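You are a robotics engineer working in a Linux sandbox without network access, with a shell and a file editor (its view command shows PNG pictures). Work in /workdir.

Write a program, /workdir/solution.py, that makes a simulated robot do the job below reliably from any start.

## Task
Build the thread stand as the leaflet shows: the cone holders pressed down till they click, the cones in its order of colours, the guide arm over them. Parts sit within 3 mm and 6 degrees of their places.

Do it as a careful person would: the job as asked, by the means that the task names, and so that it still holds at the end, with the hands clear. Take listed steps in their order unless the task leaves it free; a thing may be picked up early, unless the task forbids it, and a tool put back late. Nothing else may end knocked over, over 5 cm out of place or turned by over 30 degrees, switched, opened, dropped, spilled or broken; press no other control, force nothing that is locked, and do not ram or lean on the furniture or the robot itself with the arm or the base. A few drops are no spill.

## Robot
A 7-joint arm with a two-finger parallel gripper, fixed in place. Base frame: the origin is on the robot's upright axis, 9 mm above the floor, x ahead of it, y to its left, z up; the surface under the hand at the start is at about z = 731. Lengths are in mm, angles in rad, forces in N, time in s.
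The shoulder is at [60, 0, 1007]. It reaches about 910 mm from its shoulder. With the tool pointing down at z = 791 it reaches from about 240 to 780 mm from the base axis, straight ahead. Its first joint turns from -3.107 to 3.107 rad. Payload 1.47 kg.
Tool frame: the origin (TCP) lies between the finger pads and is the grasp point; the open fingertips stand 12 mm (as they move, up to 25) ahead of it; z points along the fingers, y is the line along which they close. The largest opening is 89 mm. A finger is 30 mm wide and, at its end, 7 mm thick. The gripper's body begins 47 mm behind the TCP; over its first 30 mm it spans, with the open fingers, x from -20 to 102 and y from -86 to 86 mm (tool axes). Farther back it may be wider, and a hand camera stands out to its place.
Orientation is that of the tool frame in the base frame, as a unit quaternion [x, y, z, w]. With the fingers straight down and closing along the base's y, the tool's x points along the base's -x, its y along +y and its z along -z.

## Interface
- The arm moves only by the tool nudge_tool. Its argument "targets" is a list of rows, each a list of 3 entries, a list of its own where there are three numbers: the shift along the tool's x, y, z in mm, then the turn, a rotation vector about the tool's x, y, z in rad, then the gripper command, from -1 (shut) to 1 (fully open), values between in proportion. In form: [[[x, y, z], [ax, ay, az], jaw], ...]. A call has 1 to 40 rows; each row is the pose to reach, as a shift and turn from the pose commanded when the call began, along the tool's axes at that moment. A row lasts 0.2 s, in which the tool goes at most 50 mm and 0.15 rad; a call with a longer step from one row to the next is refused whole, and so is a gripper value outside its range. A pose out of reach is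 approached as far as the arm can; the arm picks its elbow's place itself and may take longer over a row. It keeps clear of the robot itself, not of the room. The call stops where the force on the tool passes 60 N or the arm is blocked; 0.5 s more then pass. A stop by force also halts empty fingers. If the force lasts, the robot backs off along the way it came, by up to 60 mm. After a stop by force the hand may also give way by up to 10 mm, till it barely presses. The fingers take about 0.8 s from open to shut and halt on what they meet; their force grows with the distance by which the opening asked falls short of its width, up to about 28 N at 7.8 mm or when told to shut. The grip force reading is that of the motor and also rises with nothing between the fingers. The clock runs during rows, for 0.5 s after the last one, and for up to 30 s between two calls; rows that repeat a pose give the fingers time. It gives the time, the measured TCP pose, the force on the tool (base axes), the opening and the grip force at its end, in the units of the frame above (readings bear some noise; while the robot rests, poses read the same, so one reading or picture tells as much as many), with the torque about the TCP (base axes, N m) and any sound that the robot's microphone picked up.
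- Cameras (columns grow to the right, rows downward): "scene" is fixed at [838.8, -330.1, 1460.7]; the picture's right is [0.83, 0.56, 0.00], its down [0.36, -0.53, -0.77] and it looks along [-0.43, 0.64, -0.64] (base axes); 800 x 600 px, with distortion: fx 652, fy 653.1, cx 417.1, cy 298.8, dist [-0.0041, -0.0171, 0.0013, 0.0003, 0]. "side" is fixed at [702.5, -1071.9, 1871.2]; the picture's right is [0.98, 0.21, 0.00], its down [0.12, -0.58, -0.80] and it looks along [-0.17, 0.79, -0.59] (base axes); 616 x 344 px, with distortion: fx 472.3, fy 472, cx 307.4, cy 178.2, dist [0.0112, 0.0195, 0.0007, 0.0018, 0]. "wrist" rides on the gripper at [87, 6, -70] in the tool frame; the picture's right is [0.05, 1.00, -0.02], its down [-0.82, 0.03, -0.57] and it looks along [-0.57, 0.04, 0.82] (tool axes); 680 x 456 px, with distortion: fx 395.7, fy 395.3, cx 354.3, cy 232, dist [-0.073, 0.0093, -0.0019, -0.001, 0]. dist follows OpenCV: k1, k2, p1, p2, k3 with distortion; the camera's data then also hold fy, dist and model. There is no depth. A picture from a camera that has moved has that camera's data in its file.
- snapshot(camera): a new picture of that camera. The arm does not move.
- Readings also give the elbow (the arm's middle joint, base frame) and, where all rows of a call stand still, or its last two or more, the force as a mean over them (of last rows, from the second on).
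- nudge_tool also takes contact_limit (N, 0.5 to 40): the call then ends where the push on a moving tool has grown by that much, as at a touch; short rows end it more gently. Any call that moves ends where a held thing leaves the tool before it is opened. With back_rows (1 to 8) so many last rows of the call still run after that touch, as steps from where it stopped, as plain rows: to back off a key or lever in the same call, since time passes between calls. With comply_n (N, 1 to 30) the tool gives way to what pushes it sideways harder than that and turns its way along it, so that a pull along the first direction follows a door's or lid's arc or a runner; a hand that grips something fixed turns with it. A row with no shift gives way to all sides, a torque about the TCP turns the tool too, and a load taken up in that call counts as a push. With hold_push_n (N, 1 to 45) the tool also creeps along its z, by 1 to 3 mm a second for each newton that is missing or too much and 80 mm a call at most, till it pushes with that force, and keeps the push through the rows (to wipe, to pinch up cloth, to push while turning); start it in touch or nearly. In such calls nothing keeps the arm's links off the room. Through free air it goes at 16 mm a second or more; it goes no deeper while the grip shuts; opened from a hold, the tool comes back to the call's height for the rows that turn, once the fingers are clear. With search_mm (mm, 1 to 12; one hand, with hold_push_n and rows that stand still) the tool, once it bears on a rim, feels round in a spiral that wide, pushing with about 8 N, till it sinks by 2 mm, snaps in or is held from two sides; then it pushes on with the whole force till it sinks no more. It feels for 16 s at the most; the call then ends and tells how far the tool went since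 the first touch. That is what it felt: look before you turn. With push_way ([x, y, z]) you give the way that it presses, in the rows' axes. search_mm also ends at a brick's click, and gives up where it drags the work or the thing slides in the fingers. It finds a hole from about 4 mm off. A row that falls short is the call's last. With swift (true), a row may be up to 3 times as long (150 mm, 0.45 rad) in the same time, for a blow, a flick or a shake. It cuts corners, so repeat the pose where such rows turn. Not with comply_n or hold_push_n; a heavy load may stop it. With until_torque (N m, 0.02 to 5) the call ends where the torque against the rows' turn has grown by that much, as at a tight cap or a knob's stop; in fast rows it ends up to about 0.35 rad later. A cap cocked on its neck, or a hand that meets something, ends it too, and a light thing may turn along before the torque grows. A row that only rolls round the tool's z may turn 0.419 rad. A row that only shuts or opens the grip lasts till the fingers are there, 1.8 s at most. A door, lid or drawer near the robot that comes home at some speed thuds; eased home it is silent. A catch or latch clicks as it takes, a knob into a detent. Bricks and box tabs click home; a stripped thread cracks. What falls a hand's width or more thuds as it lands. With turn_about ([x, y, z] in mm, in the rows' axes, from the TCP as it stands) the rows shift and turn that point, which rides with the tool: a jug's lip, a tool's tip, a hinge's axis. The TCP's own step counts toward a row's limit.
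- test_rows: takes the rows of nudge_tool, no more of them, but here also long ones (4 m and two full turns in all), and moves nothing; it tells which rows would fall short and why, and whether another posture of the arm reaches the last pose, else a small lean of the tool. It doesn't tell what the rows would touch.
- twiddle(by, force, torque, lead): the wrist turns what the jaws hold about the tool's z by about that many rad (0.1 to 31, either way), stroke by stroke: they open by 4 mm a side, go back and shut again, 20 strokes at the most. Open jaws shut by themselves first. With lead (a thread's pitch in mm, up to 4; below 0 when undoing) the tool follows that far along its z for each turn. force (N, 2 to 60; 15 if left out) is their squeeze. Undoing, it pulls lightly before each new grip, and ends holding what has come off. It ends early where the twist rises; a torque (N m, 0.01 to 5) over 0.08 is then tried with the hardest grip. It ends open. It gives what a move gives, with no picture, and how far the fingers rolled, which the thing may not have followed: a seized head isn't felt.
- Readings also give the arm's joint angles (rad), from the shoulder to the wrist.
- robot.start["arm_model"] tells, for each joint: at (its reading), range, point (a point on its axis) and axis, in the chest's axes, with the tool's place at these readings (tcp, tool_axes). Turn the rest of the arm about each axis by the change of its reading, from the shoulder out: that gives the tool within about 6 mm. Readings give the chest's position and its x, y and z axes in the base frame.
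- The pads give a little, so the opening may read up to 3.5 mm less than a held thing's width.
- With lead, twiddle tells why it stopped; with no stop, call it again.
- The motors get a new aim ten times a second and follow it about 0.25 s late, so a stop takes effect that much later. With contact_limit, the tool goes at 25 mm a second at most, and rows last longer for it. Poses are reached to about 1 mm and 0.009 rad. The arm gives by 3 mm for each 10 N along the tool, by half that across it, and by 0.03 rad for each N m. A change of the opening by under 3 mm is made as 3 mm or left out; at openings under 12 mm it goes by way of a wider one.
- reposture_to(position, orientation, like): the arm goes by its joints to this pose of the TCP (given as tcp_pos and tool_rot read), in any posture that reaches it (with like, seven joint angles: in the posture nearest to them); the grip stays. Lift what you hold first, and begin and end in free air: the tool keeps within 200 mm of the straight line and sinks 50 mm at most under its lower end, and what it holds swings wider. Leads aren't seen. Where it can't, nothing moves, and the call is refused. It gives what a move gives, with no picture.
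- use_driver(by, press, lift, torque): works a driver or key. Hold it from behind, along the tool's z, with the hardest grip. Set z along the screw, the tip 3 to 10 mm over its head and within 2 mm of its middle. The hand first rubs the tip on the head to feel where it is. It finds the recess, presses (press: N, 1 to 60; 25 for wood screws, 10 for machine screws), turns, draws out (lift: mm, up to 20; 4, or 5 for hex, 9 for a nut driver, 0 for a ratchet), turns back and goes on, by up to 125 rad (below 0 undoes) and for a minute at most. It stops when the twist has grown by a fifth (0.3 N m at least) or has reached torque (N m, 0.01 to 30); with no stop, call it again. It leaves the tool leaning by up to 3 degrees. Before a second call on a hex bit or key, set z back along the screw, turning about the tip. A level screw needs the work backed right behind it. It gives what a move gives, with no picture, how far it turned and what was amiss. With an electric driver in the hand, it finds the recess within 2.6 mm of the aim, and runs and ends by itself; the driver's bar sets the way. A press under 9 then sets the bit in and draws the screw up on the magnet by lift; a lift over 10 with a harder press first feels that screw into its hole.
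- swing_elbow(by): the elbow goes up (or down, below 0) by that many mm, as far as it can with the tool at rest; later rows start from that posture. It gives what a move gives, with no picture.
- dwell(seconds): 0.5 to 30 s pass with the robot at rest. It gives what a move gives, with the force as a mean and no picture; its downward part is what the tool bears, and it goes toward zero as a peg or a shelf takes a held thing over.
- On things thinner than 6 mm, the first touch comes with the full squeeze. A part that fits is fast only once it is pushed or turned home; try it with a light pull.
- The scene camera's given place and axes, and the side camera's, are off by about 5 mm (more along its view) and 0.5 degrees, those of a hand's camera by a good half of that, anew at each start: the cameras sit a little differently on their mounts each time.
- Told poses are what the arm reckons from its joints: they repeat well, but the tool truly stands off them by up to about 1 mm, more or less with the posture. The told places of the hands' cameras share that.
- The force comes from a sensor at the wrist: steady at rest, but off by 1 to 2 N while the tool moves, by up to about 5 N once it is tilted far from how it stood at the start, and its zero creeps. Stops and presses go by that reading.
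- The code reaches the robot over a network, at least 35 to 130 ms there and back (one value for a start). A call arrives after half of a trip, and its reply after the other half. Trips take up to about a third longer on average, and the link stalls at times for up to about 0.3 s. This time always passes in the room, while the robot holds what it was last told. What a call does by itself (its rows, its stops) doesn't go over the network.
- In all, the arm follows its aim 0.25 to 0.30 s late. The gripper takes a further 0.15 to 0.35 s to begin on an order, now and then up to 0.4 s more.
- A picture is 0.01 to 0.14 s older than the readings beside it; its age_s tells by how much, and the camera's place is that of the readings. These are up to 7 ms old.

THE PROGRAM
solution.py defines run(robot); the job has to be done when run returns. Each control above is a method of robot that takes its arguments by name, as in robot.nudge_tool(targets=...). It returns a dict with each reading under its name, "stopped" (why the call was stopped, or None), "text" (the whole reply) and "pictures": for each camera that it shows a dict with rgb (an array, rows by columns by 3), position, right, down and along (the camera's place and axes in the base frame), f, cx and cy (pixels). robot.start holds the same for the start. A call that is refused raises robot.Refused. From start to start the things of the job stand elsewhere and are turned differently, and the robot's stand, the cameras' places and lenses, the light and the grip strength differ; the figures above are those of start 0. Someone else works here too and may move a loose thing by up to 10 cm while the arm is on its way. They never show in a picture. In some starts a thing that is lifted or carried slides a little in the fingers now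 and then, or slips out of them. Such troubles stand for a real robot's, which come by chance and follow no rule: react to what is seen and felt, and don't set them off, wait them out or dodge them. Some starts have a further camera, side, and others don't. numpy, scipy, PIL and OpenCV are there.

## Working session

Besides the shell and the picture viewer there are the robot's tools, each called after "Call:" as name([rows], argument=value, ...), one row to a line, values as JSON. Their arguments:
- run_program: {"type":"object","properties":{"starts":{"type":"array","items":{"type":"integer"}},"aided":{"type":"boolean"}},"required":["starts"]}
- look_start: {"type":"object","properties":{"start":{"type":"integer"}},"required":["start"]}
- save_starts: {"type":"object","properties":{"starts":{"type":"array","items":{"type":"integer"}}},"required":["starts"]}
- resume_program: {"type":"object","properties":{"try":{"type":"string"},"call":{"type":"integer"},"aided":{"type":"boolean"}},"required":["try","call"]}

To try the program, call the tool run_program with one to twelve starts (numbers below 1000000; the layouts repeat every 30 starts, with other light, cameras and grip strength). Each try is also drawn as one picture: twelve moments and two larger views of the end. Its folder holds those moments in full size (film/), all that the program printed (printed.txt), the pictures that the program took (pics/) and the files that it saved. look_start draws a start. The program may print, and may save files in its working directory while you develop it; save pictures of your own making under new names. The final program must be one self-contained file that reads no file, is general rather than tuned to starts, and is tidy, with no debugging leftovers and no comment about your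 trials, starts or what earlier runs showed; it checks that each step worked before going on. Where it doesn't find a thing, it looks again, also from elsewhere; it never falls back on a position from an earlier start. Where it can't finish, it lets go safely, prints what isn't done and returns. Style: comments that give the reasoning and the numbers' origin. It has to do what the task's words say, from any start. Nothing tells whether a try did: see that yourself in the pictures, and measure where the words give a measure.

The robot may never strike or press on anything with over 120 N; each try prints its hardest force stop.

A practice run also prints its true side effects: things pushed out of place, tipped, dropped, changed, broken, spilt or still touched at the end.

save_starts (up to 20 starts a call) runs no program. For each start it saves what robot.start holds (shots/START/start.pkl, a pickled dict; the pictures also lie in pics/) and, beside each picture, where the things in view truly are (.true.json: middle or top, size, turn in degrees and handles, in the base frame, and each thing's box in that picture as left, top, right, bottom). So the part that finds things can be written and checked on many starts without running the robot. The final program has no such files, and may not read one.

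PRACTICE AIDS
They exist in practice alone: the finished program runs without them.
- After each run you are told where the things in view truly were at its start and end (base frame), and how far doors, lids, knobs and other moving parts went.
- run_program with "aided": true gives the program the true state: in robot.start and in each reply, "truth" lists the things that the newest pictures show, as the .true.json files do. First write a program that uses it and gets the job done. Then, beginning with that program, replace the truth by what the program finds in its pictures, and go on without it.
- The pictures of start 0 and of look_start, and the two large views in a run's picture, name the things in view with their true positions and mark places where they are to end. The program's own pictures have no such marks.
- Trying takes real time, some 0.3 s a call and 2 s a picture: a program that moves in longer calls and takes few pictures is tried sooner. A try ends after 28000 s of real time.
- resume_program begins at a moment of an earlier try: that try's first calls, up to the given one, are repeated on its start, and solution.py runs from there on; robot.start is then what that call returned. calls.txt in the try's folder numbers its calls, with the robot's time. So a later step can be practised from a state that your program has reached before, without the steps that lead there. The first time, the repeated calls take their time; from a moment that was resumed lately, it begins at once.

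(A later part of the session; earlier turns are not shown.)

```bash
cd /workdir && for d in runs/012_* runs/013_* runs/015_* runs/016_*; do echo "## $d $(wc -l < $d/log.txt)"; done; cat e2.py | head -40; for d in runs/012_* runs/013_*; do echo "## $d"; grep -v "^   \|VIEW" $d/log.txt | sed 's/  */ /g' | cut -c1-150 | head -24; done
```

```text
## runs/012_start1 23
## runs/013_start20 18
## runs/015_start9 1
## runs/016_start9 15
def run(robot):
    L=lambda t,r: LOG(t,r['time_s'],r['tcp_pos'][2],r['ft_force'],r['opening'],r['grasp_force'],r['stopped'])
    N=lambda rows,**k: robot.nudge_tool(targets=rows,**k)
    Z=[0,0,0]
    for w in (50,46,43,40,36,33,30,0):
        j=2*w/89-1
        L(w,N([[Z,Z,j]]*2))
    L('open',N([[Z,Z,0.5]]*2))
    L(41,N([[Z,Z,2*41/89-1]]*3))
    for i in range(3): L('dwell',robot.dwell(seconds=1))
    L('open',N([[Z,Z,0.5]]*2))
    L(37,N([[Z,Z,2*37/89-1]]*3))
    for i in range(2): L('dwell',robot.dwell(seconds=1))
## runs/012_start1
[('square mast', [439.0, 384.0, 870.0], 0, 132.0), ('thread guide arm', [419.0, 364.0, 981.0], 1, -48.0), ('thread stand base', [410.0, 358.0, 780.0],
press 541.7 [440.3, 383.9, 1001.3] [0.0, 0.0, 7.6] 23.5 25.5 None
press 544.0 [440.4, 384.2, 1001.4] [0.0, -0.2, 15.4] 23.5 25.3 None
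press 546.2 [441.1, 384.7, 1001.5] [-1.0, -0.6, 22.0] 23.5 25.0 None
press 548.4 [441.6, 385.5, 1001.4] [-1.3, -1.9, 30.0] 23.5 25.2 None
[('square mast', [440.0, 386.0, 869.0], 1, 132.0), ('thread guide arm', [420.0, 367.0, 981.0], 1, -48.0), ('thread stand base', [410.0, 358.0, 780.0],
up 550.8 [439.3, 383.1, 1001.4] [0.3, 0.5, 1.1] 23.5 25.2 None
[('square mast', [439.0, 384.0, 870.0], 0, 132.0), ('thread guide arm', [418.0, 364.0, 982.0], 0, -48.0), ('thread stand base', [410.0, 358.0, 780.0],
open 552.5 [439.3, 383.1, 1001.4] [0.4, 0.3, 0.3] 40.1 0.1 None
[('square mast', [437.0, 383.0, 870.0], 1, 132.0), ('thread guide arm', [413.0, 361.0, 980.0], 3, -48.0), ('thread stand base', [410.0, 358.0, 780.0],
close 557.0 [439.3, 383.1, 1001.5] [0.1, 0.4, 0.5] 24.1 25.0 None
[('square mast', [439.0, 385.0, 870.0], 0, 132.0), ('thread guide arm', [417.0, 365.0, 981.0], 2, -48.0), ('thread stand base', [410.0, 358.0, 780.0],
back 558.4 [441.0, 384.2, 1001.5] [-0.7, -0.5, 0.8] 24.1 24.6 None
back 559.6 [443.3, 386.0, 1001.5] [-1.5, -1.1, 1.2] 23.5 25.4 None
back 560.9 [444.5, 387.4, 1001.7] [-3.9, -3.3, 1.8] 23.5 25.1 None
back 562.1 [446.0, 388.7, 1001.5] [-6.7, -6.1, 2.5] 23.5 25.5 None
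[('square mast', [442.0, 387.0, 870.0], 2, 132.0), ('thread guide arm', [423.0, 370.0, 982.0], 0, -48.0), ('thread stand base', [410.0, 358.0, 780.0],
fwd 564.5 [439.4, 382.5, 1001.6] [0.0, 0.4, 0.2] 23.5 25.2 None
[('square mast', [439.0, 384.0, 870.0], 0, 132.0), ('thread guide arm', [417.0, 364.0, 981.0], 1, -48.0), ('thread stand base', [410.0, 358.0, 780.0],
open 566.4 [439.3, 382.6, 1001.6] [0.2, 0.2, 0.3] 40.1 0.0 None
[('square mast', [437.0, 383.0, 870.0], 1, 132.0), ('thread guide arm', [414.0, 361.0, 980.0], 3, -48.0), ('thread stand base', [410.0, 358.0, 780.0],
[('square mast', [437.0, 383.0, 870.0], 1, 132.0), ('thread guide arm', [414.0, 361.0, 980.0], 3, -48.0), ('thread stand base', [410.0, 358.0, 780.0],
real 149.3 cpu 0.854
## runs/013_start20
50 143.5 775.1 [-0.5, 0.1, 0.6] 49.9 0.0 None
46 144.6 775.4 [-0.5, 0.2, 1.1] 46.0 0.2 None
43 145.8 775.7 [-0.6, 0.2, 1.5] 42.8 1.5 None
40 147.3 775.6 [-0.4, -0.4, 0.9] 40.0 1.3 None
36 148.7 776.0 [-0.4, -0.4, 2.5] 35.6 1.3 None
33 150.2 775.7 [-0.5, -0.4, 3.0] 33.1 2.4 None
30 151.6 775.9 [-0.4, -0.4, 1.5] 29.9 2.7 None
0 153.7 776.1 [-0.5, -0.9, 3.1] 23.9 24.5 None
open 155.5 775.3 [-0.4, 0.1, 0.5] 66.5 0.1 None
41 157.6 775.9 [-0.4, 0.5, 1.5] 40.7 0.7 None
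dwell 159.2 775.6 [-0.2, 0.4, 1.2] 41.2 1.3 None
dwell 160.8 775.6 [-0.4, 0.0, 1.0] 41.2 1.7 None
dwell 162.4 775.6 [-0.5, 0.0, 1.1] 40.7 1.1 None
open 164.0 775.6 [-0.3, 0.2, 0.5] 66.7 0.1 None
37 165.9 776.5 [-0.2, 0.5, 2.3] 37.5 1.3 None
dwell 167.5 775.8 [-0.5, 0.0, 1.5] 37.3 1.4 None
dwell 169.1 775.7 [-0.3, -0.1, 1.0] 37.3 1.3 None
real 27.349 cpu 0.382
```

```bash
cd /workdir && ls && wc -l src/* && cat mk.sh && cat dev.py
```

```text
__pycache__
dev.py
drop.py
e2.py
e3.py
e4.py
e5.py
e5b.py
e6.py
e6v.py
e7.py
e8.py
e_tmp.py
ease.py
ed.py
heldstat.py
lg.sh
mk.sh
mkd.sh
mke.sh
mkstate.py
mont.py
off.py
old
pics
rep.py
runs
shots
slips.py
solution.py
src
start0
state.py
t10.py
t11.py
t12.py
t13.py
t14.py
t15.py
t16.py
t17.py
t18.py
t19.py
t20.sh
t3.py
t4.py
t5.py
t6.py
t7.py
t8.py
t9.py
tr.py
v
    26 src/00_head.py
   143 src/10_view.py
   190 src/20_shape.py
   100 src/25_fit.py
   186 src/30_parts.py
   238 src/40_arm.py
   346 src/50_bench.py
   242 src/60_scene.py
   246 src/70_plan.py
   524 src/80_job.py
  2241 total
cd /workdir; cat src/*.py dev.py > solution.py; python3 -m py_compile solution.py

# ======== DEV ========
import pickle as _pk, time as _tm, traceback as _tb, builtins as _bi
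np.set_printoptions(precision=2, suppress=True, linewidth=200, legacy='1.25')
_log = open('log.txt', 'w'); _views = []
def LOG(*a): _bi.print(*[round(float(x), 3) if isinstance(x, (float, np.floating)) else x for x in a], file=_log, flush=True)
def print(*a): LOG('PRINT', *a); _bi.print(*a)
_look, _read, _run = Arm.look, Arm.read, run
def _who(n=3): return '<'.join(f.name for f in _tb.extract_stack()[::-1] if f.name not in ('follow','look','run','move') and f.name[0] not in '_<')[:30]
def _l(self):
    v = _look(self)
    _views.append(dict(rgb=cv2.imencode('.png', v.rgb)[1], position=v.told.p, right=v.told.R[:, 0], down=v.told.R[:, 1], along=v.told.R[:, 2], f=v.focal[0], fy=v.focal[1], cx=v.centre[0], cy=v.centre[1], dist=v.dist, p=v.tool.p, R=v.tool.R, opening=v.opening, mount=self.mount.copy(), tag=_who(), bodies=[]))
    v.rec = _views[-1]; v.n = len(_views) - 1
    LOG('  VIEW', v.n, _who())
    return v
_skip = ('text','time_s','tcp_pos','tool_rot','ft_force','moment','opening','grasp_force','joint angles','elbow',"joints allow a turn about the tool's z of",'chest position','chest axes','truth','pictures','arm_model')
def _r(self, reply):
    _read(self, reply)
    LOG('   ', reply['time_s'], _who(), self.tool.p, 'F', self.force, 'op', reply['opening'], reply['grasp_force'], 'q3', '%.1f/%.1f' % (reply['joint angles'][2], reply['joint angles'][4]), int(reply['elbow'][2]), {k: v for k, v in reply.items() if k not in _skip and v is not None and k != 'mean force' and k[:7] != 'stopped'} or '', (reply['stopped'] or '')[:52])
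    return reply
_follow = Arm.follow
def _f(self, poses, **k):
    r = _follow(self, poses, **k)
    if not r and norm(self.tool.p - poses[-1].p) > 1.2: LOG('      miss', self.tool.p - poses[-1].p)
    return r
Arm.look, Arm.read, Arm.follow = _l, _r, _f
def REC(view, body):
    if body is not None and hasattr(view, 'rec'): view.rec['bodies'].append((body.kind, body.pose.p, body.pose.R, body.scale))
def run(robot):
    t0 = _tm.time()
    try: _run(robot)
    except Exception as e: LOG('CRASH', _tb.format_exc()); _bi.print('CRASH', repr(e)[:150])
    finally:
        _pk.dump(_views, open('views.pkl', 'wb')); LOG('real', _tm.time() - t0, 'cpu', _tm.process_time())
```

```bash
cd /workdir && cat src/00_head.py src/10_view.py src/20_shape.py src/25_fit.py
```

```text
"""Build the thread stand: dishes, cushions, holders, cones, mast, guide arm."""

import collections
import contextlib
import copy
import functools
import itertools

import cv2
import numpy as np
from scipy.spatial import cKDTree
from scipy.spatial.transform import Rotation


class Trouble(Exception):
    """A step did not work; the message says what was seen or felt."""


class Lost(Trouble):
    """The fingers no longer hold their part."""


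class Stuck(Exception):
    """A step that trying again won't mend."""


# ---------------------------------------------------------------- geometry

UP = np.array([0.0, 0.0, 1.0])


def turn(vector):
    return Rotation.from_rotvec(vector).as_matrix()


def turn_of(matrix):
    return Rotation.from_matrix(matrix).as_rotvec()


def about_z(angle):
    return turn([0.0, 0.0, angle])


def wrap(angle, period=2 * np.pi):
    return (angle + period / 2) % period - period / 2


def norm(v):
    return np.linalg.norm(v, axis=-1)


def unit(v):
    return v / np.maximum(norm(v), 1e-9)[..., None]


def level(angle):
    return np.array([np.cos(angle), np.sin(angle), 0.0])


def bearing(v):
    return np.arctan2(v[1], v[0])


def shortest_turn(a, b):
    """The least rotation that takes the unit vector a to b."""
    return turn(unit(np.cross(a, b)) * np.arccos(np.clip(a @ b, -1, 1)))


def lattice(*ranges):
    """All combinations of the values in the ranges, one to a row."""
    return np.array(list(itertools.product(*ranges)), float)


def span(limit, step):
    return step * np.arange(-round(limit / step), round(limit / step) + 1)


class Pose:
    """A place p and axes R; pose @ pose chains two, pose(points) maps points."""

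    def __init__(self, p=(0, 0, 0), R=None):
        self.p = np.array(p, float)
        self.R = np.eye(3) if R is None else np.array(R, float)

    def __matmul__(self, other):
        return Pose(self(other.p), self.R @ other.R)

    def __call__(self, points):
        return np.asarray(points, float) @ self.R.T + self.p

    def inverse(self):
        return Pose(-self.p @ self.R, self.R.T)

    def shifted(self, by):
        return Pose(self.p + by, self.R)

    def at_height(self, z):
        return Pose([self.p[0], self.p[1], z], self.R)

    @property
    def yaw(self):
        return bearing(self.R[:, 0])

    @property
    def tilt(self):
        return np.arccos(np.clip(self.R[2, 2], -1, 1))


# ---------------------------------------------------------------- pictures

def told_pose(picture):
    axes = np.column_stack([picture[k] for k in ("right", "down", "along")])
    return Pose(picture["position"], turn(turn_of(axes)))


class View:
    """A picture of the wrist camera, with the camera's place."""

    def __init__(self, picture, tool, opening, mount):
        self.rgb, self.tool, self.opening = picture["rgb"], tool, opening
        self.size = np.array(self.rgb.shape[1::-1])
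        self.focal = np.array([picture["f"], picture.get("fy", picture["f"])])
        self.centre = np.array([picture["cx"], picture["cy"]])
        self.dist = np.array(picture.get("dist", np.zeros(5)), float)
        self.told = told_pose(picture)
        self.remount(mount)
        # The square root evens out the contrast of edges on dark and on bright parts.
        self.tone = cv2.GaussianBlur(np.sqrt(self.rgb.astype(np.float32) + 4), (0, 0), 0.7)
        self.slopes, self.paint = {}, {}

    def remount(self, mount):
        """Correct the told place by the camera's shift and turn on its bracket."""
        self.camera = self.told @ Pose(mount[:3], turn(mount[3:6]))

    def project(self, points):
        c = (np.asarray(points, float) - self.camera.p) @ self.camera.R
        # Clipped because the distortion polynomial folds back far outside the picture.
        xy = np.clip(c[..., :2] / np.maximum(c[..., 2:], 1.0), -1.4, 1.4)
        x, y = xy[..., 0], xy[..., 1]
        k1, k2, p1, p2, k3 = self.dist
        r = x * x + y * y
        g = 1 + r * (k1 + r * (k2 + r * k3))
        bent = np.stack([x * g + 2 * p1 * x * y + p2 * (r + 2 * x * x),
                         y * g + 2 * p2 * x * y + p1 * (r + 2 * y * y)], -1)
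        return bent * self.focal + self.centre

    def rays(self, pixels):
        """Lines of sight in the camera's own axes."""
        flat = ((np.asarray(pixels, float) - self.centre) / self.focal).reshape(-1, 1, 2)
        xy = cv2.undistortPoints(flat, np.eye(3), self.dist).reshape(-1, 2)
        return np.column_stack([xy, np.ones(len(xy))])

    def hit(self, rays, z):
        """Where these lines of sight reach the height z."""
        way = rays @ self.camera.R.T
        return self.camera.p + way * ((z - self.camera.p[2]) / np.minimum(way[:, 2:], -1e-3))

    def inside(self, pixels, margin=3):
        return np.all((pixels > margin) & (pixels < self.size - 1 - margin), axis=-1)


def sample(image, pixels):
    """The image's values at an array of pixels of any shape; 0 outside the picture."""
    flat = pixels.reshape(-1, 2).astype(np.float32)
    grid = np.pad(flat, ((0, 1024 - len(flat) % 1024), (0, 0))).reshape(-1, 1024, 2)
    values = cv2.remap(image, grid, None, cv2.INTER_LINEAR).reshape((-1,) + image.shape[2:])
    return values[:len(flat)].reshape(pixels.shape[:-1] + image.shape[2:])


# ---------------------------------------------------------------- shapes and their fit to pictures

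class Shape:
    """A part as convex solids, which hide things, and the edges that it shows."""

    def __init__(self):
        self.solids = []       # each a list of planes (nx, ny, nz, d); inside is n.x < d
        self.corners = []      # the vertices of each solid
        self.flanks = []       # round solids, whose outline depends on the viewpoint
        self.edges = np.zeros((0, 6))   # point and tangent
        self.skin = []         # points all over each solid, for keeping clear of it

    def line(self, a, b, count=None):
        a, b = np.array(a, float), np.array(b, float)
        count = count or int(np.clip(norm(b - a) / 4, 8, 64))
        points = a + (np.arange(count)[:, None] + 0.5) / count * (b - a)
        self.edges = np.vstack([self.edges, np.hstack([points, np.tile(unit(b - a), (count, 1))])])
        return self

    def ring(self, r, z, x=0.0, y=0.0, count=None):
        a = np.linspace(0, 2 * np.pi, count or int(np.clip(4 * r, 12, 48)), endpoint=False)
        rows = np.column_stack([x + r * np.cos(a), y + r * np.sin(a), z + 0 * a,
                                -np.sin(a), np.cos(a), 0 * a])
        self.edges = np.vstack([self.edges, rows])
        return self

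    def frame(self, x0, x1, y0, y1, z, count=None):
        loop = [(x0, y0, z), (x1, y0, z), (x1, y1, z), (x0, y1, z)]
        for i in range(4):
            self.line(loop[i - 1], loop[i], count)
        return self

    def box(self, x0, x1, y0, y1, z0, z1, count=None):
        self.solids.append(np.column_stack([np.vstack([np.eye(3), -np.eye(3)]),
                                            [x1, y1, z1, -x0, -y0, -z0]]))
        self.corners.append(np.array(list(itertools.product((x0, x1), (y0, y1), (z0, z1)))))
        grid = lattice(*(np.linspace(a, b, int(np.clip((b - a) / 6, 2, 30)))
                         for a, b in ((x0, x1), (y0, y1), (z0, z1))))
        self.skin.append(grid[np.any((grid == [x0, y0, z0]) | (grid == [x1, y1, z1]), axis=1)])
        for x, y in itertools.product((x0, x1), (y0, y1)):
            self.line((x, y, z0), (x, y, z1), count)
        return self.frame(x0, x1, y0, y1, z1, count)

    def cone(self, r0, z0, r1, z1, x=0.0, y=0.0):
        out = np.array([level(a) for a in np.linspace(0, 2 * np.pi, 24, endpoint=False)])
        low, high = [x, y, z0] + r0 * out, [x, y, z1] + r1 * out
        normals = unit(out * (z1 - z0) + UP * (r0 - r1))
        sides = np.column_stack([normals, np.sum(normals * low, axis=1)])
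        self.solids.append(np.vstack([sides, [0, 0, 1, z1], [0, 0, -1, -z0]]))
        self.corners.append(np.vstack([low, high]))
        self.skin.append(np.vstack(np.linspace(low, high, int(2 + (z1 - z0) / 10))))
        if z1 - z0 > 15:
            self.flanks.append((x, y, r0, z0, r1, z1))
        return self

    def joined(self, other, at):
        """This shape with the other standing at that point."""
        both = copy.copy(self)
        both.edges = np.vstack([self.edges, other.edges + [*at, 0, 0, 0]])
        both.solids = self.solids + [planes + np.outer(planes[:, :3] @ at, [0, 0, 0, 1])
                                     for planes in other.solids]
        return both

    def outline(self, eye):
        """All edges, with the lines along which sight from eye grazes the round solids."""
        rows = [self.edges]
        for x, y, r0, z0, r1, z1 in self.flanks:
            to_eye = eye - [x, y, z0]
            ratio = (r0 + (r1 - r0) * to_eye[2] / (z1 - z0)) / max(norm(to_eye[:2]), 1e-6)
            for side in (-1, 1) if abs(ratio) < 0.95 else ():
                out = level(bearing(to_eye) + side * np.arccos(ratio))
                rows.append(Shape().line([x, y, z0] + r0 * out, [x, y, z1] + r1 * out, 14).edges)
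        return np.vstack(rows)

    def hides(self, points, eye, grow=-0.4):
        """Which points lie behind the shape. Shrunk a little, it spares its own front edges."""
        hidden = np.zeros(len(points), bool)
        for planes in self.solids:
            gap = planes[:, 3] + grow - points @ planes[:, :3].T
            rate = (eye - points) @ planes[:, :3].T
            when = gap / np.where(np.abs(rate) < 1e-9, 1e-9, rate)
            enter = np.where(rate <= -1e-9, when, 0).max(axis=1)
            leave = np.where(rate > -1e-9, when, 1).min(axis=1)
            hidden |= enter < leave
        return hidden

    def distance(self, points):
        """A lower bound of each point's distance from the shape."""
        return np.min([(points @ s[:, :3].T - s[:, 3]).max(axis=1) for s in self.solids], axis=0)


class Body:
    """A shape at a pose, in a size of its own."""

    def __init__(self, kind, pose, scale=1.0, shape=None):
        self.kind, self.pose, self.scale = kind, pose, scale
        self.shape = shape or SHAPES[kind]

    def moved(self, pose):
        return Body(self.kind, pose, self.scale, self.shape)

    def world(self, points):
        return self.pose(np.asarray(points, float) * self.scale)

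    def own(self, points):
        return self.pose.inverse()(points) / self.scale

    def hides(self, points, eye, grow):
        return self.shape.hides(self.own(points), self.own(eye), grow)

    def distance(self, points):
        return self.shape.distance(self.own(points)) * self.scale

    def corners(self):
        return self.world(np.vstack(self.shape.corners))

    def middle(self):
        own = np.vstack(self.shape.corners)
        return self.world((own.min(axis=0) + own.max(axis=0)) / 2)

    def edges_in(self, view, others=()):
        """The edge points (own frame) that this picture can show."""
        eye = self.own(view.camera.p)
        edges = self.shape.outline(eye)
        edges = edges[view.inside(view.project(self.world(edges[:, :3])), 5)]
        edges = edges[~self.shape.hides(edges[:, :3], eye)]
        # Counted as a little more shut, the pads don't pass for the edges of what they hold.
        for other in [fingers(view.tool, max(view.opening - 3, 0)), *others]:
            edges = edges[~other.hides(self.world(edges[:, :3]), view.camera.p, 1.0)]
        return edges

    def trace(self, view, edges):
        """The pixels of these edge points and the edges' directions in the picture."""
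        pixels = view.project(self.world(edges[:, :3]))
        return pixels, unit(view.project(self.world(edges[:, :3] + 0.1 * edges[:, 3:])) - pixels)

    def silhouette(self, view):
        mask = np.zeros(view.rgb.shape[:2], np.uint8)
        for corners in self.shape.corners:
            hull = cv2.convexHull(np.round(8 * view.project(self.world(corners))).astype(np.int32))
            cv2.fillConvexPoly(mask, hull, 1, shift=3)
        return mask


def tip_ahead(opening):
    """How far the fingertips stand ahead of the TCP. They swing on links 55 mm long, which
    gives the stated 12 mm when open and 25 mm at the most."""
    return np.sqrt(55.0 ** 2 - (opening / 2 - 9) ** 2) - 30.0


@functools.lru_cache(maxsize=None)
def finger_shape(opening):
    half, tip, shape = opening / 2, tip_ahead(opening), Shape()
    for thick, z0, z1 in ((8, tip - 12, tip), (14, tip - 38, tip - 12), (33, tip - 68, tip - 38)):
        shape.box(-15.5, 15.5, half, half + thick, z0, z1)
        shape.box(-15.5, 15.5, -half - thick, -half, z0, z1)
    return shape


def fingers(tool, opening):
    return Body("fingers", tool, shape=finger_shape(round(opening)))


def contrast_across(view, pixels, along, reach):
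    """Edge strength at half-pixel steps across each edge, averaged over 5 px along it."""
    across = along[:, ::-1] * [1, -1]
    steps = np.arange(-reach - 1, reach + 1.01, 0.5)
    grid = (pixels[:, None, None] + steps[:, None, None] * across[:, None, None]
            + np.array([-2.0, 0.0, 2.0])[:, None] * along[:, None, None])
    profile = sample(view.tone, np.clip(grid, 0, view.size - 1)).mean(axis=2)
    return steps[1:-1], across, norm(profile[:, 2:] - profile[:, :-2])


def match_edges(body, view, others, reach):
    """For each visible edge point: the nearest clear edge of the picture, and its weight."""
    edges = body.edges_in(view, others)
    if len(edges) == 0:
        return edges, np.zeros((0, 2)), np.zeros((0, 2)), np.zeros(0)
    pixels, along = body.trace(view, edges)
    steps, across, strength = contrast_across(view, pixels, along, reach)
    a, b, c = strength[:, :-2], strength[:, 1:-1], strength[:, 2:]
    merit = (b >= a) * (b > c) * b / (b + 0.6) * np.exp(-0.5 * (steps[1:-1] / (0.8 * reach)) ** 2)
    best = merit.argmax(axis=1)
    a, b, c, merit = (v[np.arange(len(best)), best] for v in (a, b, c, merit))
    offset = steps[1:-1][best] + np.clip(0.25 * (a - c) / np.minimum(a + c - 2 * b, -1e-6), -1, 1)
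    # Grain alone gives a strength of about 0.1; from 0.5 on an edge counts fully.
    weight = (merit > 0) * np.clip((b - 0.12) / 0.38, 0, 1)
    return edges, pixels + offset[:, None] * across, across, weight


def varied(body, step, axes):
    """The body shifted by step[:3], turned by step[3:6] (both in these axes), grown by step[6]."""
    pose = Pose(body.pose.p + axes @ step[:3], turn(axes @ step[3:6]) @ body.pose.R)
    return Body(body.kind, pose, body.scale + step[6], body.shape)


def refine(body, views, slack, others=(), axes=np.eye(3), reaches=(5, 3, 2, 2),
           mount=None, guides=None):
    """Least-squares fit of the body's edges to the pictures' edges.

    slack is how far each entry of the step in varied() may be off, 0 for what is known. Six
    more entries free the camera's mount, which is then corrected in place. guides, one body for
    each picture, tell where to look for the edges in the first round.
    """
    slack = np.array(slack, float)
    free, step = np.flatnonzero(slack), np.zeros(len(slack))
    if mount is not None:
        step[7:] = mount

    def misses(step, matches):
        trial = varied(body, step, axes)
        for view in views if mount is not None else ():
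            view.remount(step[7:])
        return np.concatenate([np.sum((view.project(trial.world(edges[:, :3])) - seen) * across, 1)
                               for view, (edges, seen, across, _) in zip(views, matches)])

    for reach in reaches:
        matches = [match_edges(guide, view, others, reach) for view, guide
                   in zip(views, guides or [varied(body, step, axes)] * len(views))]
        outlier, guides = 10 if guides else reach / 3, None
        strength = np.concatenate([m[3] for m in matches])
        for _ in range(3):
            miss = misses(step, matches)
            slopes = np.column_stack([misses(step + 1e-3 * slack * (np.arange(len(step)) == i),
                                             matches) - miss for i in free]) / 1e-3
            # Neighbouring points err together, so each counts as good to 2 px only.
            weighted = slopes.T * strength / (1 + (miss / outlier) ** 2) / 4
            step[free] -= slack[free] * np.linalg.solve(
                weighted @ slopes + np.eye(len(free)), weighted @ miss + step[free] / slack[free])
        misses(step, matches)
    if mount is not None:
        mount[:] = step[7:]
    return varied(body, step, axes)


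def support(body, views, others=()):
    """The share of the body's visible edges that the pictures show within about a pixel."""
    votes = [np.zeros(3)]
    for view in views:
        edges, seen, _, weight = match_edges(body, view, others, 2.5)
        miss = norm(view.project(body.world(edges[:, :3])) - seen)
        votes.append(weight * np.exp(-0.5 * miss ** 2))
    return np.concatenate(votes).mean()


def best_of(trials, views, others=()):
    return max(trials, key=lambda body: support(body, views, others))


def unless_beaten(body, rival, views, others=()):
    """The body, or its rival if that fits clearly better."""
    better = support(rival, views, others) > support(body, views, others) + 0.1
    return rival if better else body


def in_the_way(body, views, others):
    """Those of the others that may hide the body, or would if it stood 20 mm off."""
    points = body.world(np.vstack(body.shape.skin))[::3]
    return [o for o in others if any(o.hides(points, v.camera.p, 20.0).any() for v in views)]


def edge_likeness(view, pixels, along, blur):
    """How much each row of pixels looks like an edge that runs the given way, 0 to 1."""
    if blur not in view.slopes:
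        view.slopes[blur] = np.gradient(cv2.GaussianBlur(view.tone, (0, 0), blur), axis=(0, 1))
    slope_y, slope_x = view.slopes[blur]
    edge = blur * norm(sample(slope_x, pixels) * along[..., 1:]
                       - sample(slope_y, pixels) * along[..., :1])
    return (edge / (edge + 0.3)).mean(axis=1)


def scan(body, views, turns, shifts, others=(), pivot=None, blur=1.5, keep=4):
    """Try every turn with every shift; the few bodies whose edges lie best on the pictures'."""
    pivot = body.pose.p if pivot is None else pivot
    turned = [body.moved(Pose(pivot + R @ (body.pose.p - pivot), R @ body.pose.R)) for R in turns]
    score = np.zeros((len(turns), len(shifts)))
    for view, (i, trial) in itertools.product(views, enumerate(turned)):
        edges = trial.edges_in(view, others)
        points, along = trial.world(edges[:, :3]), trial.trace(view, edges)[1]
        for j in range(0, len(shifts), 500) if len(edges) else ():     # in lots, to spare memory
            pixels = view.project(points + shifts[j:j + 500, None])
            score[i, j:j + 500] += edge_likeness(view, pixels, along, blur)
    best = []
    for _ in range(keep):
        i, j = np.unravel_index(score.argmax(), score.shape)
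        best.append(turned[i].moved(turned[i].pose.shifted(shifts[j])))
        score[max(i - 1, 0):i + 2, norm(shifts - shifts[j]) < 2.5] = 0
    return best
```

```bash
cd /workdir && cat src/30_parts.py src/40_arm.py
```

```text
# ---------------------------------------------------------------- the parts
# Measured from close pictures, in mm, for a base 260 mm long. A set differs from these by one
# common factor, which is measured on its base. A part's origin is under its hole, on its foot.

PLATE_TOP, PIN_TOP, PIN_PITCH = 11.6, 90.5, 86.7
SOCKET_Y, SOCKET_TOP = 59.7, 50.1       # the socket stands behind the middle pin
DISH_FLOOR, MAST_HALF = 4.3, 6.4
REST_HALF, REST_FLOOR, REST_TOP = 38.5, 7.6, 34.7
CONES = ("gold", "rust", "navy")
HEIGHT = {"dish": 10.5, "cushion": 9.6, "holder": 40.4, "mast": 241.0, "guide": 29.8,
          **dict.fromkeys(CONES, 104.0)}
COUNT = {"dish": 3, "cushion": 3, "holder": 3, "gold": 1, "rust": 1, "navy": 1,
         "guide": 1, "rest": 1, "mast": 1}
NAME = {"dish": "dish", "cushion": "cushion", "holder": "cone holder", "mast": "mast",
        "rest": "mast's rest", "guide": "guide arm", **{c: c + " cone" for c in CONES}}
# The height of each part's foot over the bench when it is in its place.
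SEAT = {"dish": 13.3, "cushion": 17.6, "holder": 27.3, "mast": 13.3, **dict.fromkeys(CONES, 27.0)}
CAP_DEPTH = 24.0                        # how far the mast goes into the guide arm's cap
PAGE_WIDTH, PAGE_HEIGHT, PAGE_SLOPE = 420.0, 306.0, np.radians(60.0)   # the same for all sets


def make_shapes():
    base = Shape().box(-130, 130, -41.4, 83.7, 0, PLATE_TOP)
    base.box(-13.6, 13.6, SOCKET_Y - 13.6, SOCKET_Y + 13.6, PLATE_TOP, SOCKET_TOP, 8)
    base.frame(-6.8, 6.8, SOCKET_Y - 6.8, SOCKET_Y + 6.8, SOCKET_TOP - 0.3, 8)
    guide = Shape().box(-11.5, 11.5, -11.5, 11.5, 0, HEIGHT["guide"])
    guide.frame(-11.5, 11.5, -11.5, 11.5, 0)
    guide.box(-98.2, 98.2, -SOCKET_Y - 9.6, -SOCKET_Y + 9.6, 0, 5.8)
    guide.box(-5.8, 5.8, -SOCKET_Y + 9.6, -11.5, 0, 5.8)
    for x in (-PIN_PITCH, 0, PIN_PITCH):
        base.cone(3.7, PLATE_TOP, 3.7, PIN_TOP - 0.1, x).ring(1.9, PIN_TOP, x)
        guide.ring(5.9, 7.2, x, -SOCKET_Y)
    cone = Shape().cone(21, 0, 27, 11).cone(27, 11, 19.3, 95.2).cone(13.3, 95.2, 12.6, 104)
    cone.ring(27, 11).ring(19.3, 95.2).ring(12.6, 104).ring(9.8, 104)
    dish = Shape().cone(28.7, 0, 28.7, 10.5).ring(28.7, 0).ring(28.7, 10.5).ring(26, 10.5)
    dish.ring(4.3, 0).ring(4.3, DISH_FLOOR)
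    upturned = copy.copy(dish)
    dish.solids = Shape().cone(28.7, 0, 28.7, DISH_FLOOR).solids    # one can look into it
    square = (-MAST_HALF, MAST_HALF) * 2
    fallen = Shape().box(*square, 0, HEIGHT["mast"], 5).frame(*square, 0, 5)
    for x, y in lattice(square[:2], square[:2]):
        fallen.line((x, y, 0), (x, y, HEIGHT["mast"]), 24)
    return {
        "dish": dish, "base": base, "guide": guide, **dict.fromkeys(CONES, cone),
        "upturned dish": upturned, "fallen mast": fallen,
        "cushion": Shape().cone(24.9, 0, 24.9, 9.6).ring(24.9, 0).ring(24.9, 9.6).ring(4.4, 9.6),
        "holder": Shape().cone(19.3, 0, 15, 40.4).ring(19.3, 0).ring(15, 40.4).ring(4.1, 40.4),
        "mast": Shape().box(*square, 0, HEIGHT["mast"], 16),
        "rest": Shape().box(-REST_HALF, REST_HALF, -REST_HALF, REST_HALF, 0, REST_FLOOR)
                       .box(-13, 13, -13, 13, REST_FLOOR, REST_TOP, 1),
        "leaflet": Shape().box(-PAGE_WIDTH / 2, PAGE_WIDTH / 2, 0, PAGE_HEIGHT, -2, 0),
    }


def squashed(shape, share):
    """The shape as it looks when the fingers have squeezed it to this share of its width."""
    narrow = copy.copy(shape)
    narrow.edges = shape.edges * [1, share, 1, 1, share, 1]
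    narrow.solids = [planes / [1, share, 1, 1] for planes in shape.solids]
    narrow.corners = [corners * [1, share, 1] for corners in shape.corners]
    return narrow


SHAPES = make_shapes()
PAINT = {"dish": "black", "rest": "black", "cushion": "teal", "holder": "white", "base": "slate",
         "gold": "gold", "rust": "red", "guide": "red", "navy": "navy"}
SYMMETRY = {"base": np.pi, "guide": 2 * np.pi, "rest": np.pi / 2, "mast": np.pi / 2}


# ---------------------------------------------------------------- finding parts by their colour

def ramp(value, low, high):
    return np.clip((value - low) / (high - low), 0, 1)


def tints(view):
    """Per pixel the logarithms of red/green, of blue/green and of green."""
    logs = np.log(cv2.GaussianBlur(view.rgb.astype(np.float32), (0, 0), 1.2) + 6)
    return np.dstack([logs[..., 0] - logs[..., 1], logs[..., 2] - logs[..., 1], logs[..., 1]])


def bench_tint(views, middle):
    """The commonest tint round the middle of the work, which is that of the bench top."""
    points = middle + lattice(span(300, 6), span(300, 6), [0])
    values = []
    for view in views:
        pixels = view.project(points)
        values.append(sample(tints(view), pixels[view.inside(pixels)])[:, :2])
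    values = np.vstack(values)
    # The top is greener than the floor and the leaflet, so the search begins on the green side.
    tint = np.median(values[values.sum(axis=1) < np.median(values.sum(axis=1))], axis=0)
    for _ in range(5):
        tint = np.median(values[norm(values - tint) < 0.05], axis=0)
    return tint


def paints(view, tint):
    """For each paint a map, 0 to 1, of where it shows.

    All is relative to the bench top, which takes out the light and the camera's cast. The
    limits lie between the paints' measured ranges.
    """
    values = tints(view)
    off = norm(values[..., :2] - tint)
    bench = np.median(values[(off < max(0.04, np.percentile(off, 3)))], axis=0)
    red, blue, light = np.moveaxis(values - bench, 2, 0)
    cool = blue - red
    warm = ramp(-cool, 0.45, 0.85)
    yellow = ramp((1 - np.exp(blue)) / np.maximum(np.exp(red) - np.exp(blue), 0.05), 0.40, 0.50)
    teal = ramp(-red - 2 * blue, 0.0, 0.12) * ramp(-red, 0.07, 0.16)
    navy = ramp(cool, 0.28, 0.45) * ramp(-light, 0.45, 0.85) * (1 - teal)
    # White is less green than the bench; its lit side is lighter, its shaded side yellower.
    white = ramp(red + 0.12 * np.maximum(light, 0) - 0.3 * np.minimum(blue, 0), 0.025, 0.055)
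    white *= ramp(light, -0.9, -0.5) * ramp(cool, -0.5, -0.3) * ramp(-cool, -0.14, -0.06)
    maps = {
        "black": ramp(-light, 0.35, 0.75) * ramp(-cool, -0.20, -0.10) * ramp(cool, -0.6, -0.35),
        "slate": ramp(cool, 0.07, 0.16) * ramp(-light, -0.1, 0.1) * (1 - teal) * (1 - navy / 2),
        "teal": teal, "navy": navy, "gold": warm * yellow, "red": warm * (1 - yellow),
        "white": white, "bench": 1 - ramp(off, 0.035, 0.07),
    }
    return {name: value.astype(np.float16) for name, value in maps.items()}


def slide_onto(body, view, paint, pad):
    """Slide the body over the bench to where its silhouette is fullest of its paint and the
    band round it emptiest. paint is the map padded by pad px. Gives (score, body)."""
    pixels = view.project(body.corners())
    reach = int(np.clip(0.35 * np.ptp(pixels, axis=0).max(), 8, 60))
    band = max(3, reach // 5)
    low = np.floor(pixels.min(axis=0)).astype(int) - band - 1
    high = np.ceil(pixels.max(axis=0)).astype(int) + band + 1
    if np.any(low - reach < -pad) or np.any(high + reach > view.size + pad):
        return 0.0, body
    layers = []
    for corners in body.shape.corners:
        hull = cv2.convexHull((8 * (view.project(body.world(corners)) - low)).astype(np.int32))
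        layers.append(cv2.fillConvexPoly(np.zeros((high - low)[::-1], np.uint8), hull, 1, shift=3))
    inner = np.max(layers, axis=0)
    outer = cv2.dilate(inner, cv2.getStructuringElement(cv2.MORPH_ELLIPSE, (2 * band + 1,) * 2))
    outer -= inner
    if body.kind in CONES:
        inner -= layers[-1]     # the tube's end has another colour than the thread
    template = (inner / max(inner.sum(), 1) - 0.8 * outer / outer.sum()).astype(np.float32)
    (x0, y0), (x1, y1) = low - reach + pad, high + reach + pad
    _, score, _, at = cv2.minMaxLoc(cv2.matchTemplate(paint[y0:y1, x0:x1], template, cv2.TM_CCORR))
    middle = body.middle()
    there = view.hit(view.rays(view.project(middle) + np.array(at) - reach), middle[2])[0]
    return score, body.moved(body.pose.shifted(there - middle))


def spot(view, model, yaws, wanted, others=()):
    """Where the picture may show this model, turned by any of the yaws: [(score, body)].

    wanted(point) limits the search. The model's pose gives its height and how it lies.
    """
    pad, paint = 400, view.paint[PAINT[model.kind]].astype(np.float32)
    # What is hidden or outside the picture speaks neither for a part nor against it.
    hidden = cv2.dilate(np.max([b.silhouette(view) for b in
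                                [fingers(view.tool, view.opening), *others]], axis=0),
                        np.ones((9, 9))) > 0
    paint[hidden] = 0
    height = model.middle()[2]
    girth = {"guide": 25, "base": 150}.get(model.kind, 40)
    sigma = 0.25 * girth * view.focal[0] / max(view.camera.p[2] - height, 100)
    soft = cv2.GaussianBlur(cv2.resize(paint, None, fx=0.25, fy=0.25, interpolation=cv2.INTER_AREA),
                            (0, 0), sigma / 4)
    peaks = (soft >= cv2.dilate(soft, np.ones((2 * int(sigma / 4) + 3,) * 2))) & (soft > 0.3)
    seeds = np.argwhere(peaks)[np.argsort(-soft[peaks])][:, ::-1] * 4 + 1.5
    paint[hidden] = 0.4
    paint = np.pad(paint, pad, constant_values=0.4)
    found = []
    for seed in view.hit(view.rays(seeds), height) if len(seeds) else ():
        if not wanted(seed) or any(s > 0.6 and b.distance(seed[None])[0] < 15 for s, b in found):
            continue
        trials = []
        for yaw in yaws:
            body = model.moved(Pose(model.pose.p, about_z(yaw) @ model.pose.R))
            trials.append(slide_onto(body.moved(body.pose.shifted(seed - body.middle())),
                                     view, paint, pad))
        # A second slide, now that the silhouette is drawn from the right viewpoint.
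        trials = sorted(trials, key=lambda t: -t[0])[:4]
        found.append(max((slide_onto(b, view, paint, pad) for _, b in trials), key=lambda t: t[0]))
    return sorted([(s, b) for s, b in found if s > 0.35 and wanted(b.middle())],
                  key=lambda t: -t[0])


# ---------------------------------------------------------------- the arm

WIDE_OPEN = 89.0


def hand_axes(heading, lean=0.0):
    """Fingers down, the camera on the side given by heading, the fingers leaning that way."""
    return about_z(heading) @ turn([0, -lean, 0]) @ np.diag([1.0, -1.0, -1.0])


def between(a, b, share):
    return Pose(a.p + share * (b.p - a.p), turn(share * turn_of(b.R @ a.R.T)) @ a.R)


def to_segment(points, a, b):
    share = np.clip((points - a) @ (b - a) / ((b - a) @ (b - a)), 0, 1)
    return norm(points - a - share[:, None] * (b - a))


class Arm:
    """Moves and readings in the base frame, and the arm's reach and bulk."""

    def __init__(self, robot):
        self.robot, self.jaw, self.heard = robot, 1.0, ""
        self.mount = np.zeros(6)
        self.read(robot.start)
        # Rows count from the commanded pose, which is reckoned from so many readings.
        self.aim, self.readings = self.tool, 1
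        model = robot.start["arm_model"]
        points, axes = np.array(model["point"]), np.array(model["axis"])
        self.shoulder = points[1] + robot.start["chest position"]
        self.upper_arm, self.forearm = norm(points[3] - points[1]), norm(points[5] - points[3])
        self.wrist_back = (model["tcp"] - points[5]) @ axes[6]
        self.wrist_aside = norm(np.cross(model["tcp"] - points[5], axes[6]))
        self.crank = np.arccos(unit(points[5] - points[3]) @ axes[4])
        self.lens = self.tool.inverse() @ told_pose(robot.start["pictures"]["wrist"])

    def read(self, reply):
        self.reply = reply
        self.tool = Pose(reply["tcp_pos"], Rotation.from_quat(reply["tool_rot"]).as_matrix())
        self.force, self.opening = np.array(reply["ft_force"], float), reply["opening"]
        self.heard += str(reply.get("heard") or "")
        return reply

    def look(self):
        picture = self.robot.snapshot(camera="wrist")["pictures"]["wrist"]
        return View(picture, told_pose(picture) @ self.lens.inverse(), self.opening, self.mount)

    # The shoulder's upright axis is the middle of these cylinder coordinates.

    def azimuth(self, p):
        return bearing(p - self.shoulder)

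    def radius(self, p):
        return norm((p - self.shoulder)[..., :2])

    def place(self, radius, azimuth, z):
        return self.shoulder * [1, 1, 0] + radius * level(azimuth) + z * UP

    def coordinates(self, tool):
        """Radius, azimuth, height, two of lean, and roll. Roll 0 has the camera on the outside;
        the last joint has its stop where the roll is half a turn."""
        R = hand_axes(self.azimuth(tool.p)).T @ tool.R
        lean = shortest_turn(UP, R[:, 2])
        return np.array([self.radius(tool.p), self.azimuth(tool.p), tool.p[2],
                         *turn_of(lean)[:2], bearing((lean.T @ R)[:, 0])])

    def arc(self, start, goal, step, inward=0.0):
        """Poses from start to goal, round the shoulder and never through the last joint's stop.
        The middle of the way is drawn inward by so many mm."""
        a, b = self.coordinates(start), self.coordinates(goal)
        d = np.abs(b - a)
        length = norm([d[0] + 2 * inward, max(a[0], b[0]) * d[1], d[2]])
        steps = max(1, int(np.ceil(max(length / step, (d[1] + norm(d[3:])) / 0.13))))
        way = np.linspace(a, b, steps + 1)
        way[:, 0] -= inward * np.sin(np.linspace(0, np.pi, steps + 1))
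        return [Pose(self.place(*c[:3]), hand_axes(c[1]) @ turn([c[3], c[4], 0]) @ about_z(c[5]))
                for c in way[1:]]

    @staticmethod
    def line(start, goal, step):
        shift, spin = goal.p - start.p, turn_of(goal.R @ start.R.T)
        steps = max(1, int(np.ceil(max(norm(shift) / step, norm(spin) / 0.14))))
        return [between(start, goal, t) for t in np.linspace(0, 1, steps + 1)[1:]]

    def posture(self, tool):
        """With the elbow up: (spare reach in mm, elbow, wrist, the forearm's direction)."""
        z = tool.R[:, 2]
        outward = unit(np.cross(z, np.cross(level(self.azimuth(tool.p)), -UP)))
        aside = outward
        for _ in range(3):
            wrist = tool.p - self.wrist_back * z - self.wrist_aside * aside
            reach, way = norm(wrist - self.shoulder), unit(wrist - self.shoulder)
            hinge = unit(np.cross(way, UP))
            rise = np.arccos(np.clip((self.upper_arm ** 2 + reach ** 2 - self.forearm ** 2)
                                     / (2 * self.upper_arm * reach), -1, 1))
            elbow = self.shoulder + self.upper_arm * turn(rise * hinge) @ way
            forearm = turn(-self.crank * hinge) @ unit(wrist - elbow)
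            # The wrist's offset lies in the plane of forearm and tool.
            bend = forearm - (forearm @ z) * z
            aside = unit(bend * np.sign(bend @ outward) + 0.05 * outward)
        return self.upper_arm + self.forearm - reach, elbow, wrist, forearm

    def reaches(self, tool, spare=1.0):
        """Whether the elbow is neither straight nor folded shut, and the last joint off its stop
        at 3.05 rad. Plans keep some spare for what is measured later."""
        slack, _, wrist, _ = self.posture(tool)
        ahead = (wrist - self.shoulder) @ level(self.azimuth(tool.p))
        return (slack > 2 + 6 * spare and ahead > 135 + 15 * spare
                and abs(self.coordinates(tool)[5]) < 2.9 - 0.2 * spare)

    def awkward(self, tool):
        """Whether the hand bends sideways or up from the forearm, which may turn the wrist over."""
        forearm = self.posture(tool)[3]
        return tool.R[:, 2] @ unit(np.cross(np.cross(UP, forearm), forearm)) < 0.2

    def twisted(self):
        """Whether the wrist has turned over or the elbow has sunk."""
        return (abs(self.reply["joint angles"][4]) > 1.5
                or norm(self.posture(self.tool)[1] - self.reply["elbow"]) > 150)

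    @functools.lru_cache(maxsize=None)
    def hand_shape(self, opening):
        """Fingers, knuckles and body as the task states them, then the camera and its bracket."""
        shape, (x, y, z), wide = Shape(), self.lens.p, max(opening / 2 + 42, 55)
        shape.solids += finger_shape(opening).solids
        shape.corners += finger_shape(opening).corners
        shape.box(-20, 20, -wide, wide, -90, -47).box(-52, 40, -55, 55, -160, -77)
        shape.box(x - 18, x + 30, y - 24, y + 24, z - 35, z + 12).box(35, x, -12, 12, -140, z - 12)
        return shape

    def hand(self, tool, opening):
        return Body("hand", tool, shape=self.hand_shape(round(opening)))

    def links(self, tool):
        """Wrist and forearm as rods: (one end, the other, radius)."""
        _, elbow, wrist, forearm = self.posture(tool)
        z = tool.R[:, 2]
        crook, knee = tool.p - self.wrist_back * z, wrist - 190 * forearm
        # The radii as the pictures show them, and 10 mm for the elbow's free choice.
        return ((tool.p - 150 * z, crook, 48), (crook, wrist, 70), (wrist, knee, 58),
                (knee, elbow, 70))

    def room(self, tool, opening, points, floor, held=None):
        """The least distance of the hand, what it holds, wrist and forearm from these points, and
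        of all but the fingers from the height floor. More than 60 mm counts as 60."""
        hand = self.hand(tool, opening)
        heights = [hand.world(corners)[:, 2].min() for corners in hand.shape.corners]
        gaps = [[60.0, min(heights[4:]) - floor]]
        gaps.append(hand.distance(points[norm(points - tool([0, 0, -70])) < 210]))
        for a, b, radius in self.links(tool):
            low = min(a[2], b[2]) - radius
            gaps += [[low - floor], to_segment(points[points[:, 2] > low - 60], a, b) - radius]
        if held is not None:
            load = held.moved(tool @ held.pose)
            gaps.append(load.distance(points[norm(points - load.middle()) < 190]))
        return np.concatenate(gaps).min()

    def follow(self, poses, **options):
        """Go through the poses. Gives the reason if the robot stopped on the way."""
        for first in range(0, len(poses), 40):
            batch = poses[first:first + 40]
            steps = [self.aim.inverse() @ pose for pose in batch]
            rows = [[s.p.tolist(), turn_of(s.R).tolist(), self.jaw] for s in steps]
            stopped = self.read(self.robot.nudge_tool(targets=rows, **options))["stopped"]
            miss = norm(batch[-1].p - self.tool.p)
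            short = miss > 6 and "out of reach" in self.reply["text"]
            self.aim = self.tool if stopped or short else batch[-1]
            if stopped or miss > 2:
                self.readings = 0
            if stopped and "left the tool" in stopped:
                raise Lost("it slipped out of the fingers")
            if short and not stopped:
                raise Trouble("the arm fell short of its goal")
            if stopped:
                return stopped
        return None

    def glide(self, stops, step=45.0):
        """Through free air, with a soft start and end, as a sudden halt overshoots."""
        poses = [self.aim]
        for stop in stops:
            if norm(stop.p - poses[-1].p) + 100 * norm(turn_of(stop.R @ poses[-1].R.T)) > 0.1:
                poses += self.line(poses[-1], stop, step)
        if len(poses) < 2:
            return
        start = [between(poses[0], poses[1], 0.35)]
        end = [between(poses[-2], poses[-1], t) for t in (0.6, 0.88, 1, 1)]
        stopped = self.follow(start + poses[1:-1] + end)
        if stopped:
            raise Trouble(f"the arm was {stopped}")
        # Each move misses by its own half millimetre; their mean tells the commanded pose.
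        self.readings += 1
        self.aim = between(self.aim, self.tool, 1 / min(self.readings, 6))

    def settle(self, goal):
        """Go to a near goal, and take out the millimetre by which a move may miss."""
        self.glide([goal])
        for _ in range(3):
            self.follow([goal] * 2)
            if norm((self.tool.p - goal.p)[:2]) < 0.45:
                break
            self.aim = Pose(self.tool.p, self.aim.R)

    def shift(self, by, step=30.0):
        self.glide([self.aim.shifted(by)], step)

    def lower(self, goal, limit, pace=5.0):
        """Go down to the goal by pace mm a row. True if a push of limit N ended it."""
        stopped = self.follow(self.line(self.aim, goal, pace), contact_limit=limit)
        if stopped and "row's line" in stopped:
            self.aim = goal.at_height(self.tool.p[2])
        return stopped is not None

    def raise_elbow(self):
        """Rows let the elbow wander sideways; room() reckons with it on top."""
        if norm(self.posture(self.tool)[1] - self.reply["elbow"]) > 40:
            self.read(self.robot.swing_elbow(by=200))

    def set_opening(self, opening):
        """The opening that the next rows ask for."""
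        self.jaw = float(np.clip(2 * opening / WIDE_OPEN - 1, -1, 1))

    def grip(self, opening):
        self.set_opening(opening)
        self.read(self.robot.nudge_tool(targets=[[[0, 0, 0], [0, 0, 0], self.jaw]] * 3))

    def repose(self, goal):
        """Go there by the joints, into the plain posture with the elbow up."""
        like = [float(self.azimuth(goal.p)), 0.0, 0.0, 1.8, 0.0, 1.2, self.coordinates(goal)[5].item()]
        try:
            self.read(self.robot.reposture_to(position=goal.p.tolist(), like=like,
                                              orientation=Rotation.from_matrix(goal.R).as_quat().tolist()))
            self.aim, self.readings = self.tool, 1
        except self.robot.Refused:
            self.glide(self.arc(self.aim, goal, 40))
```

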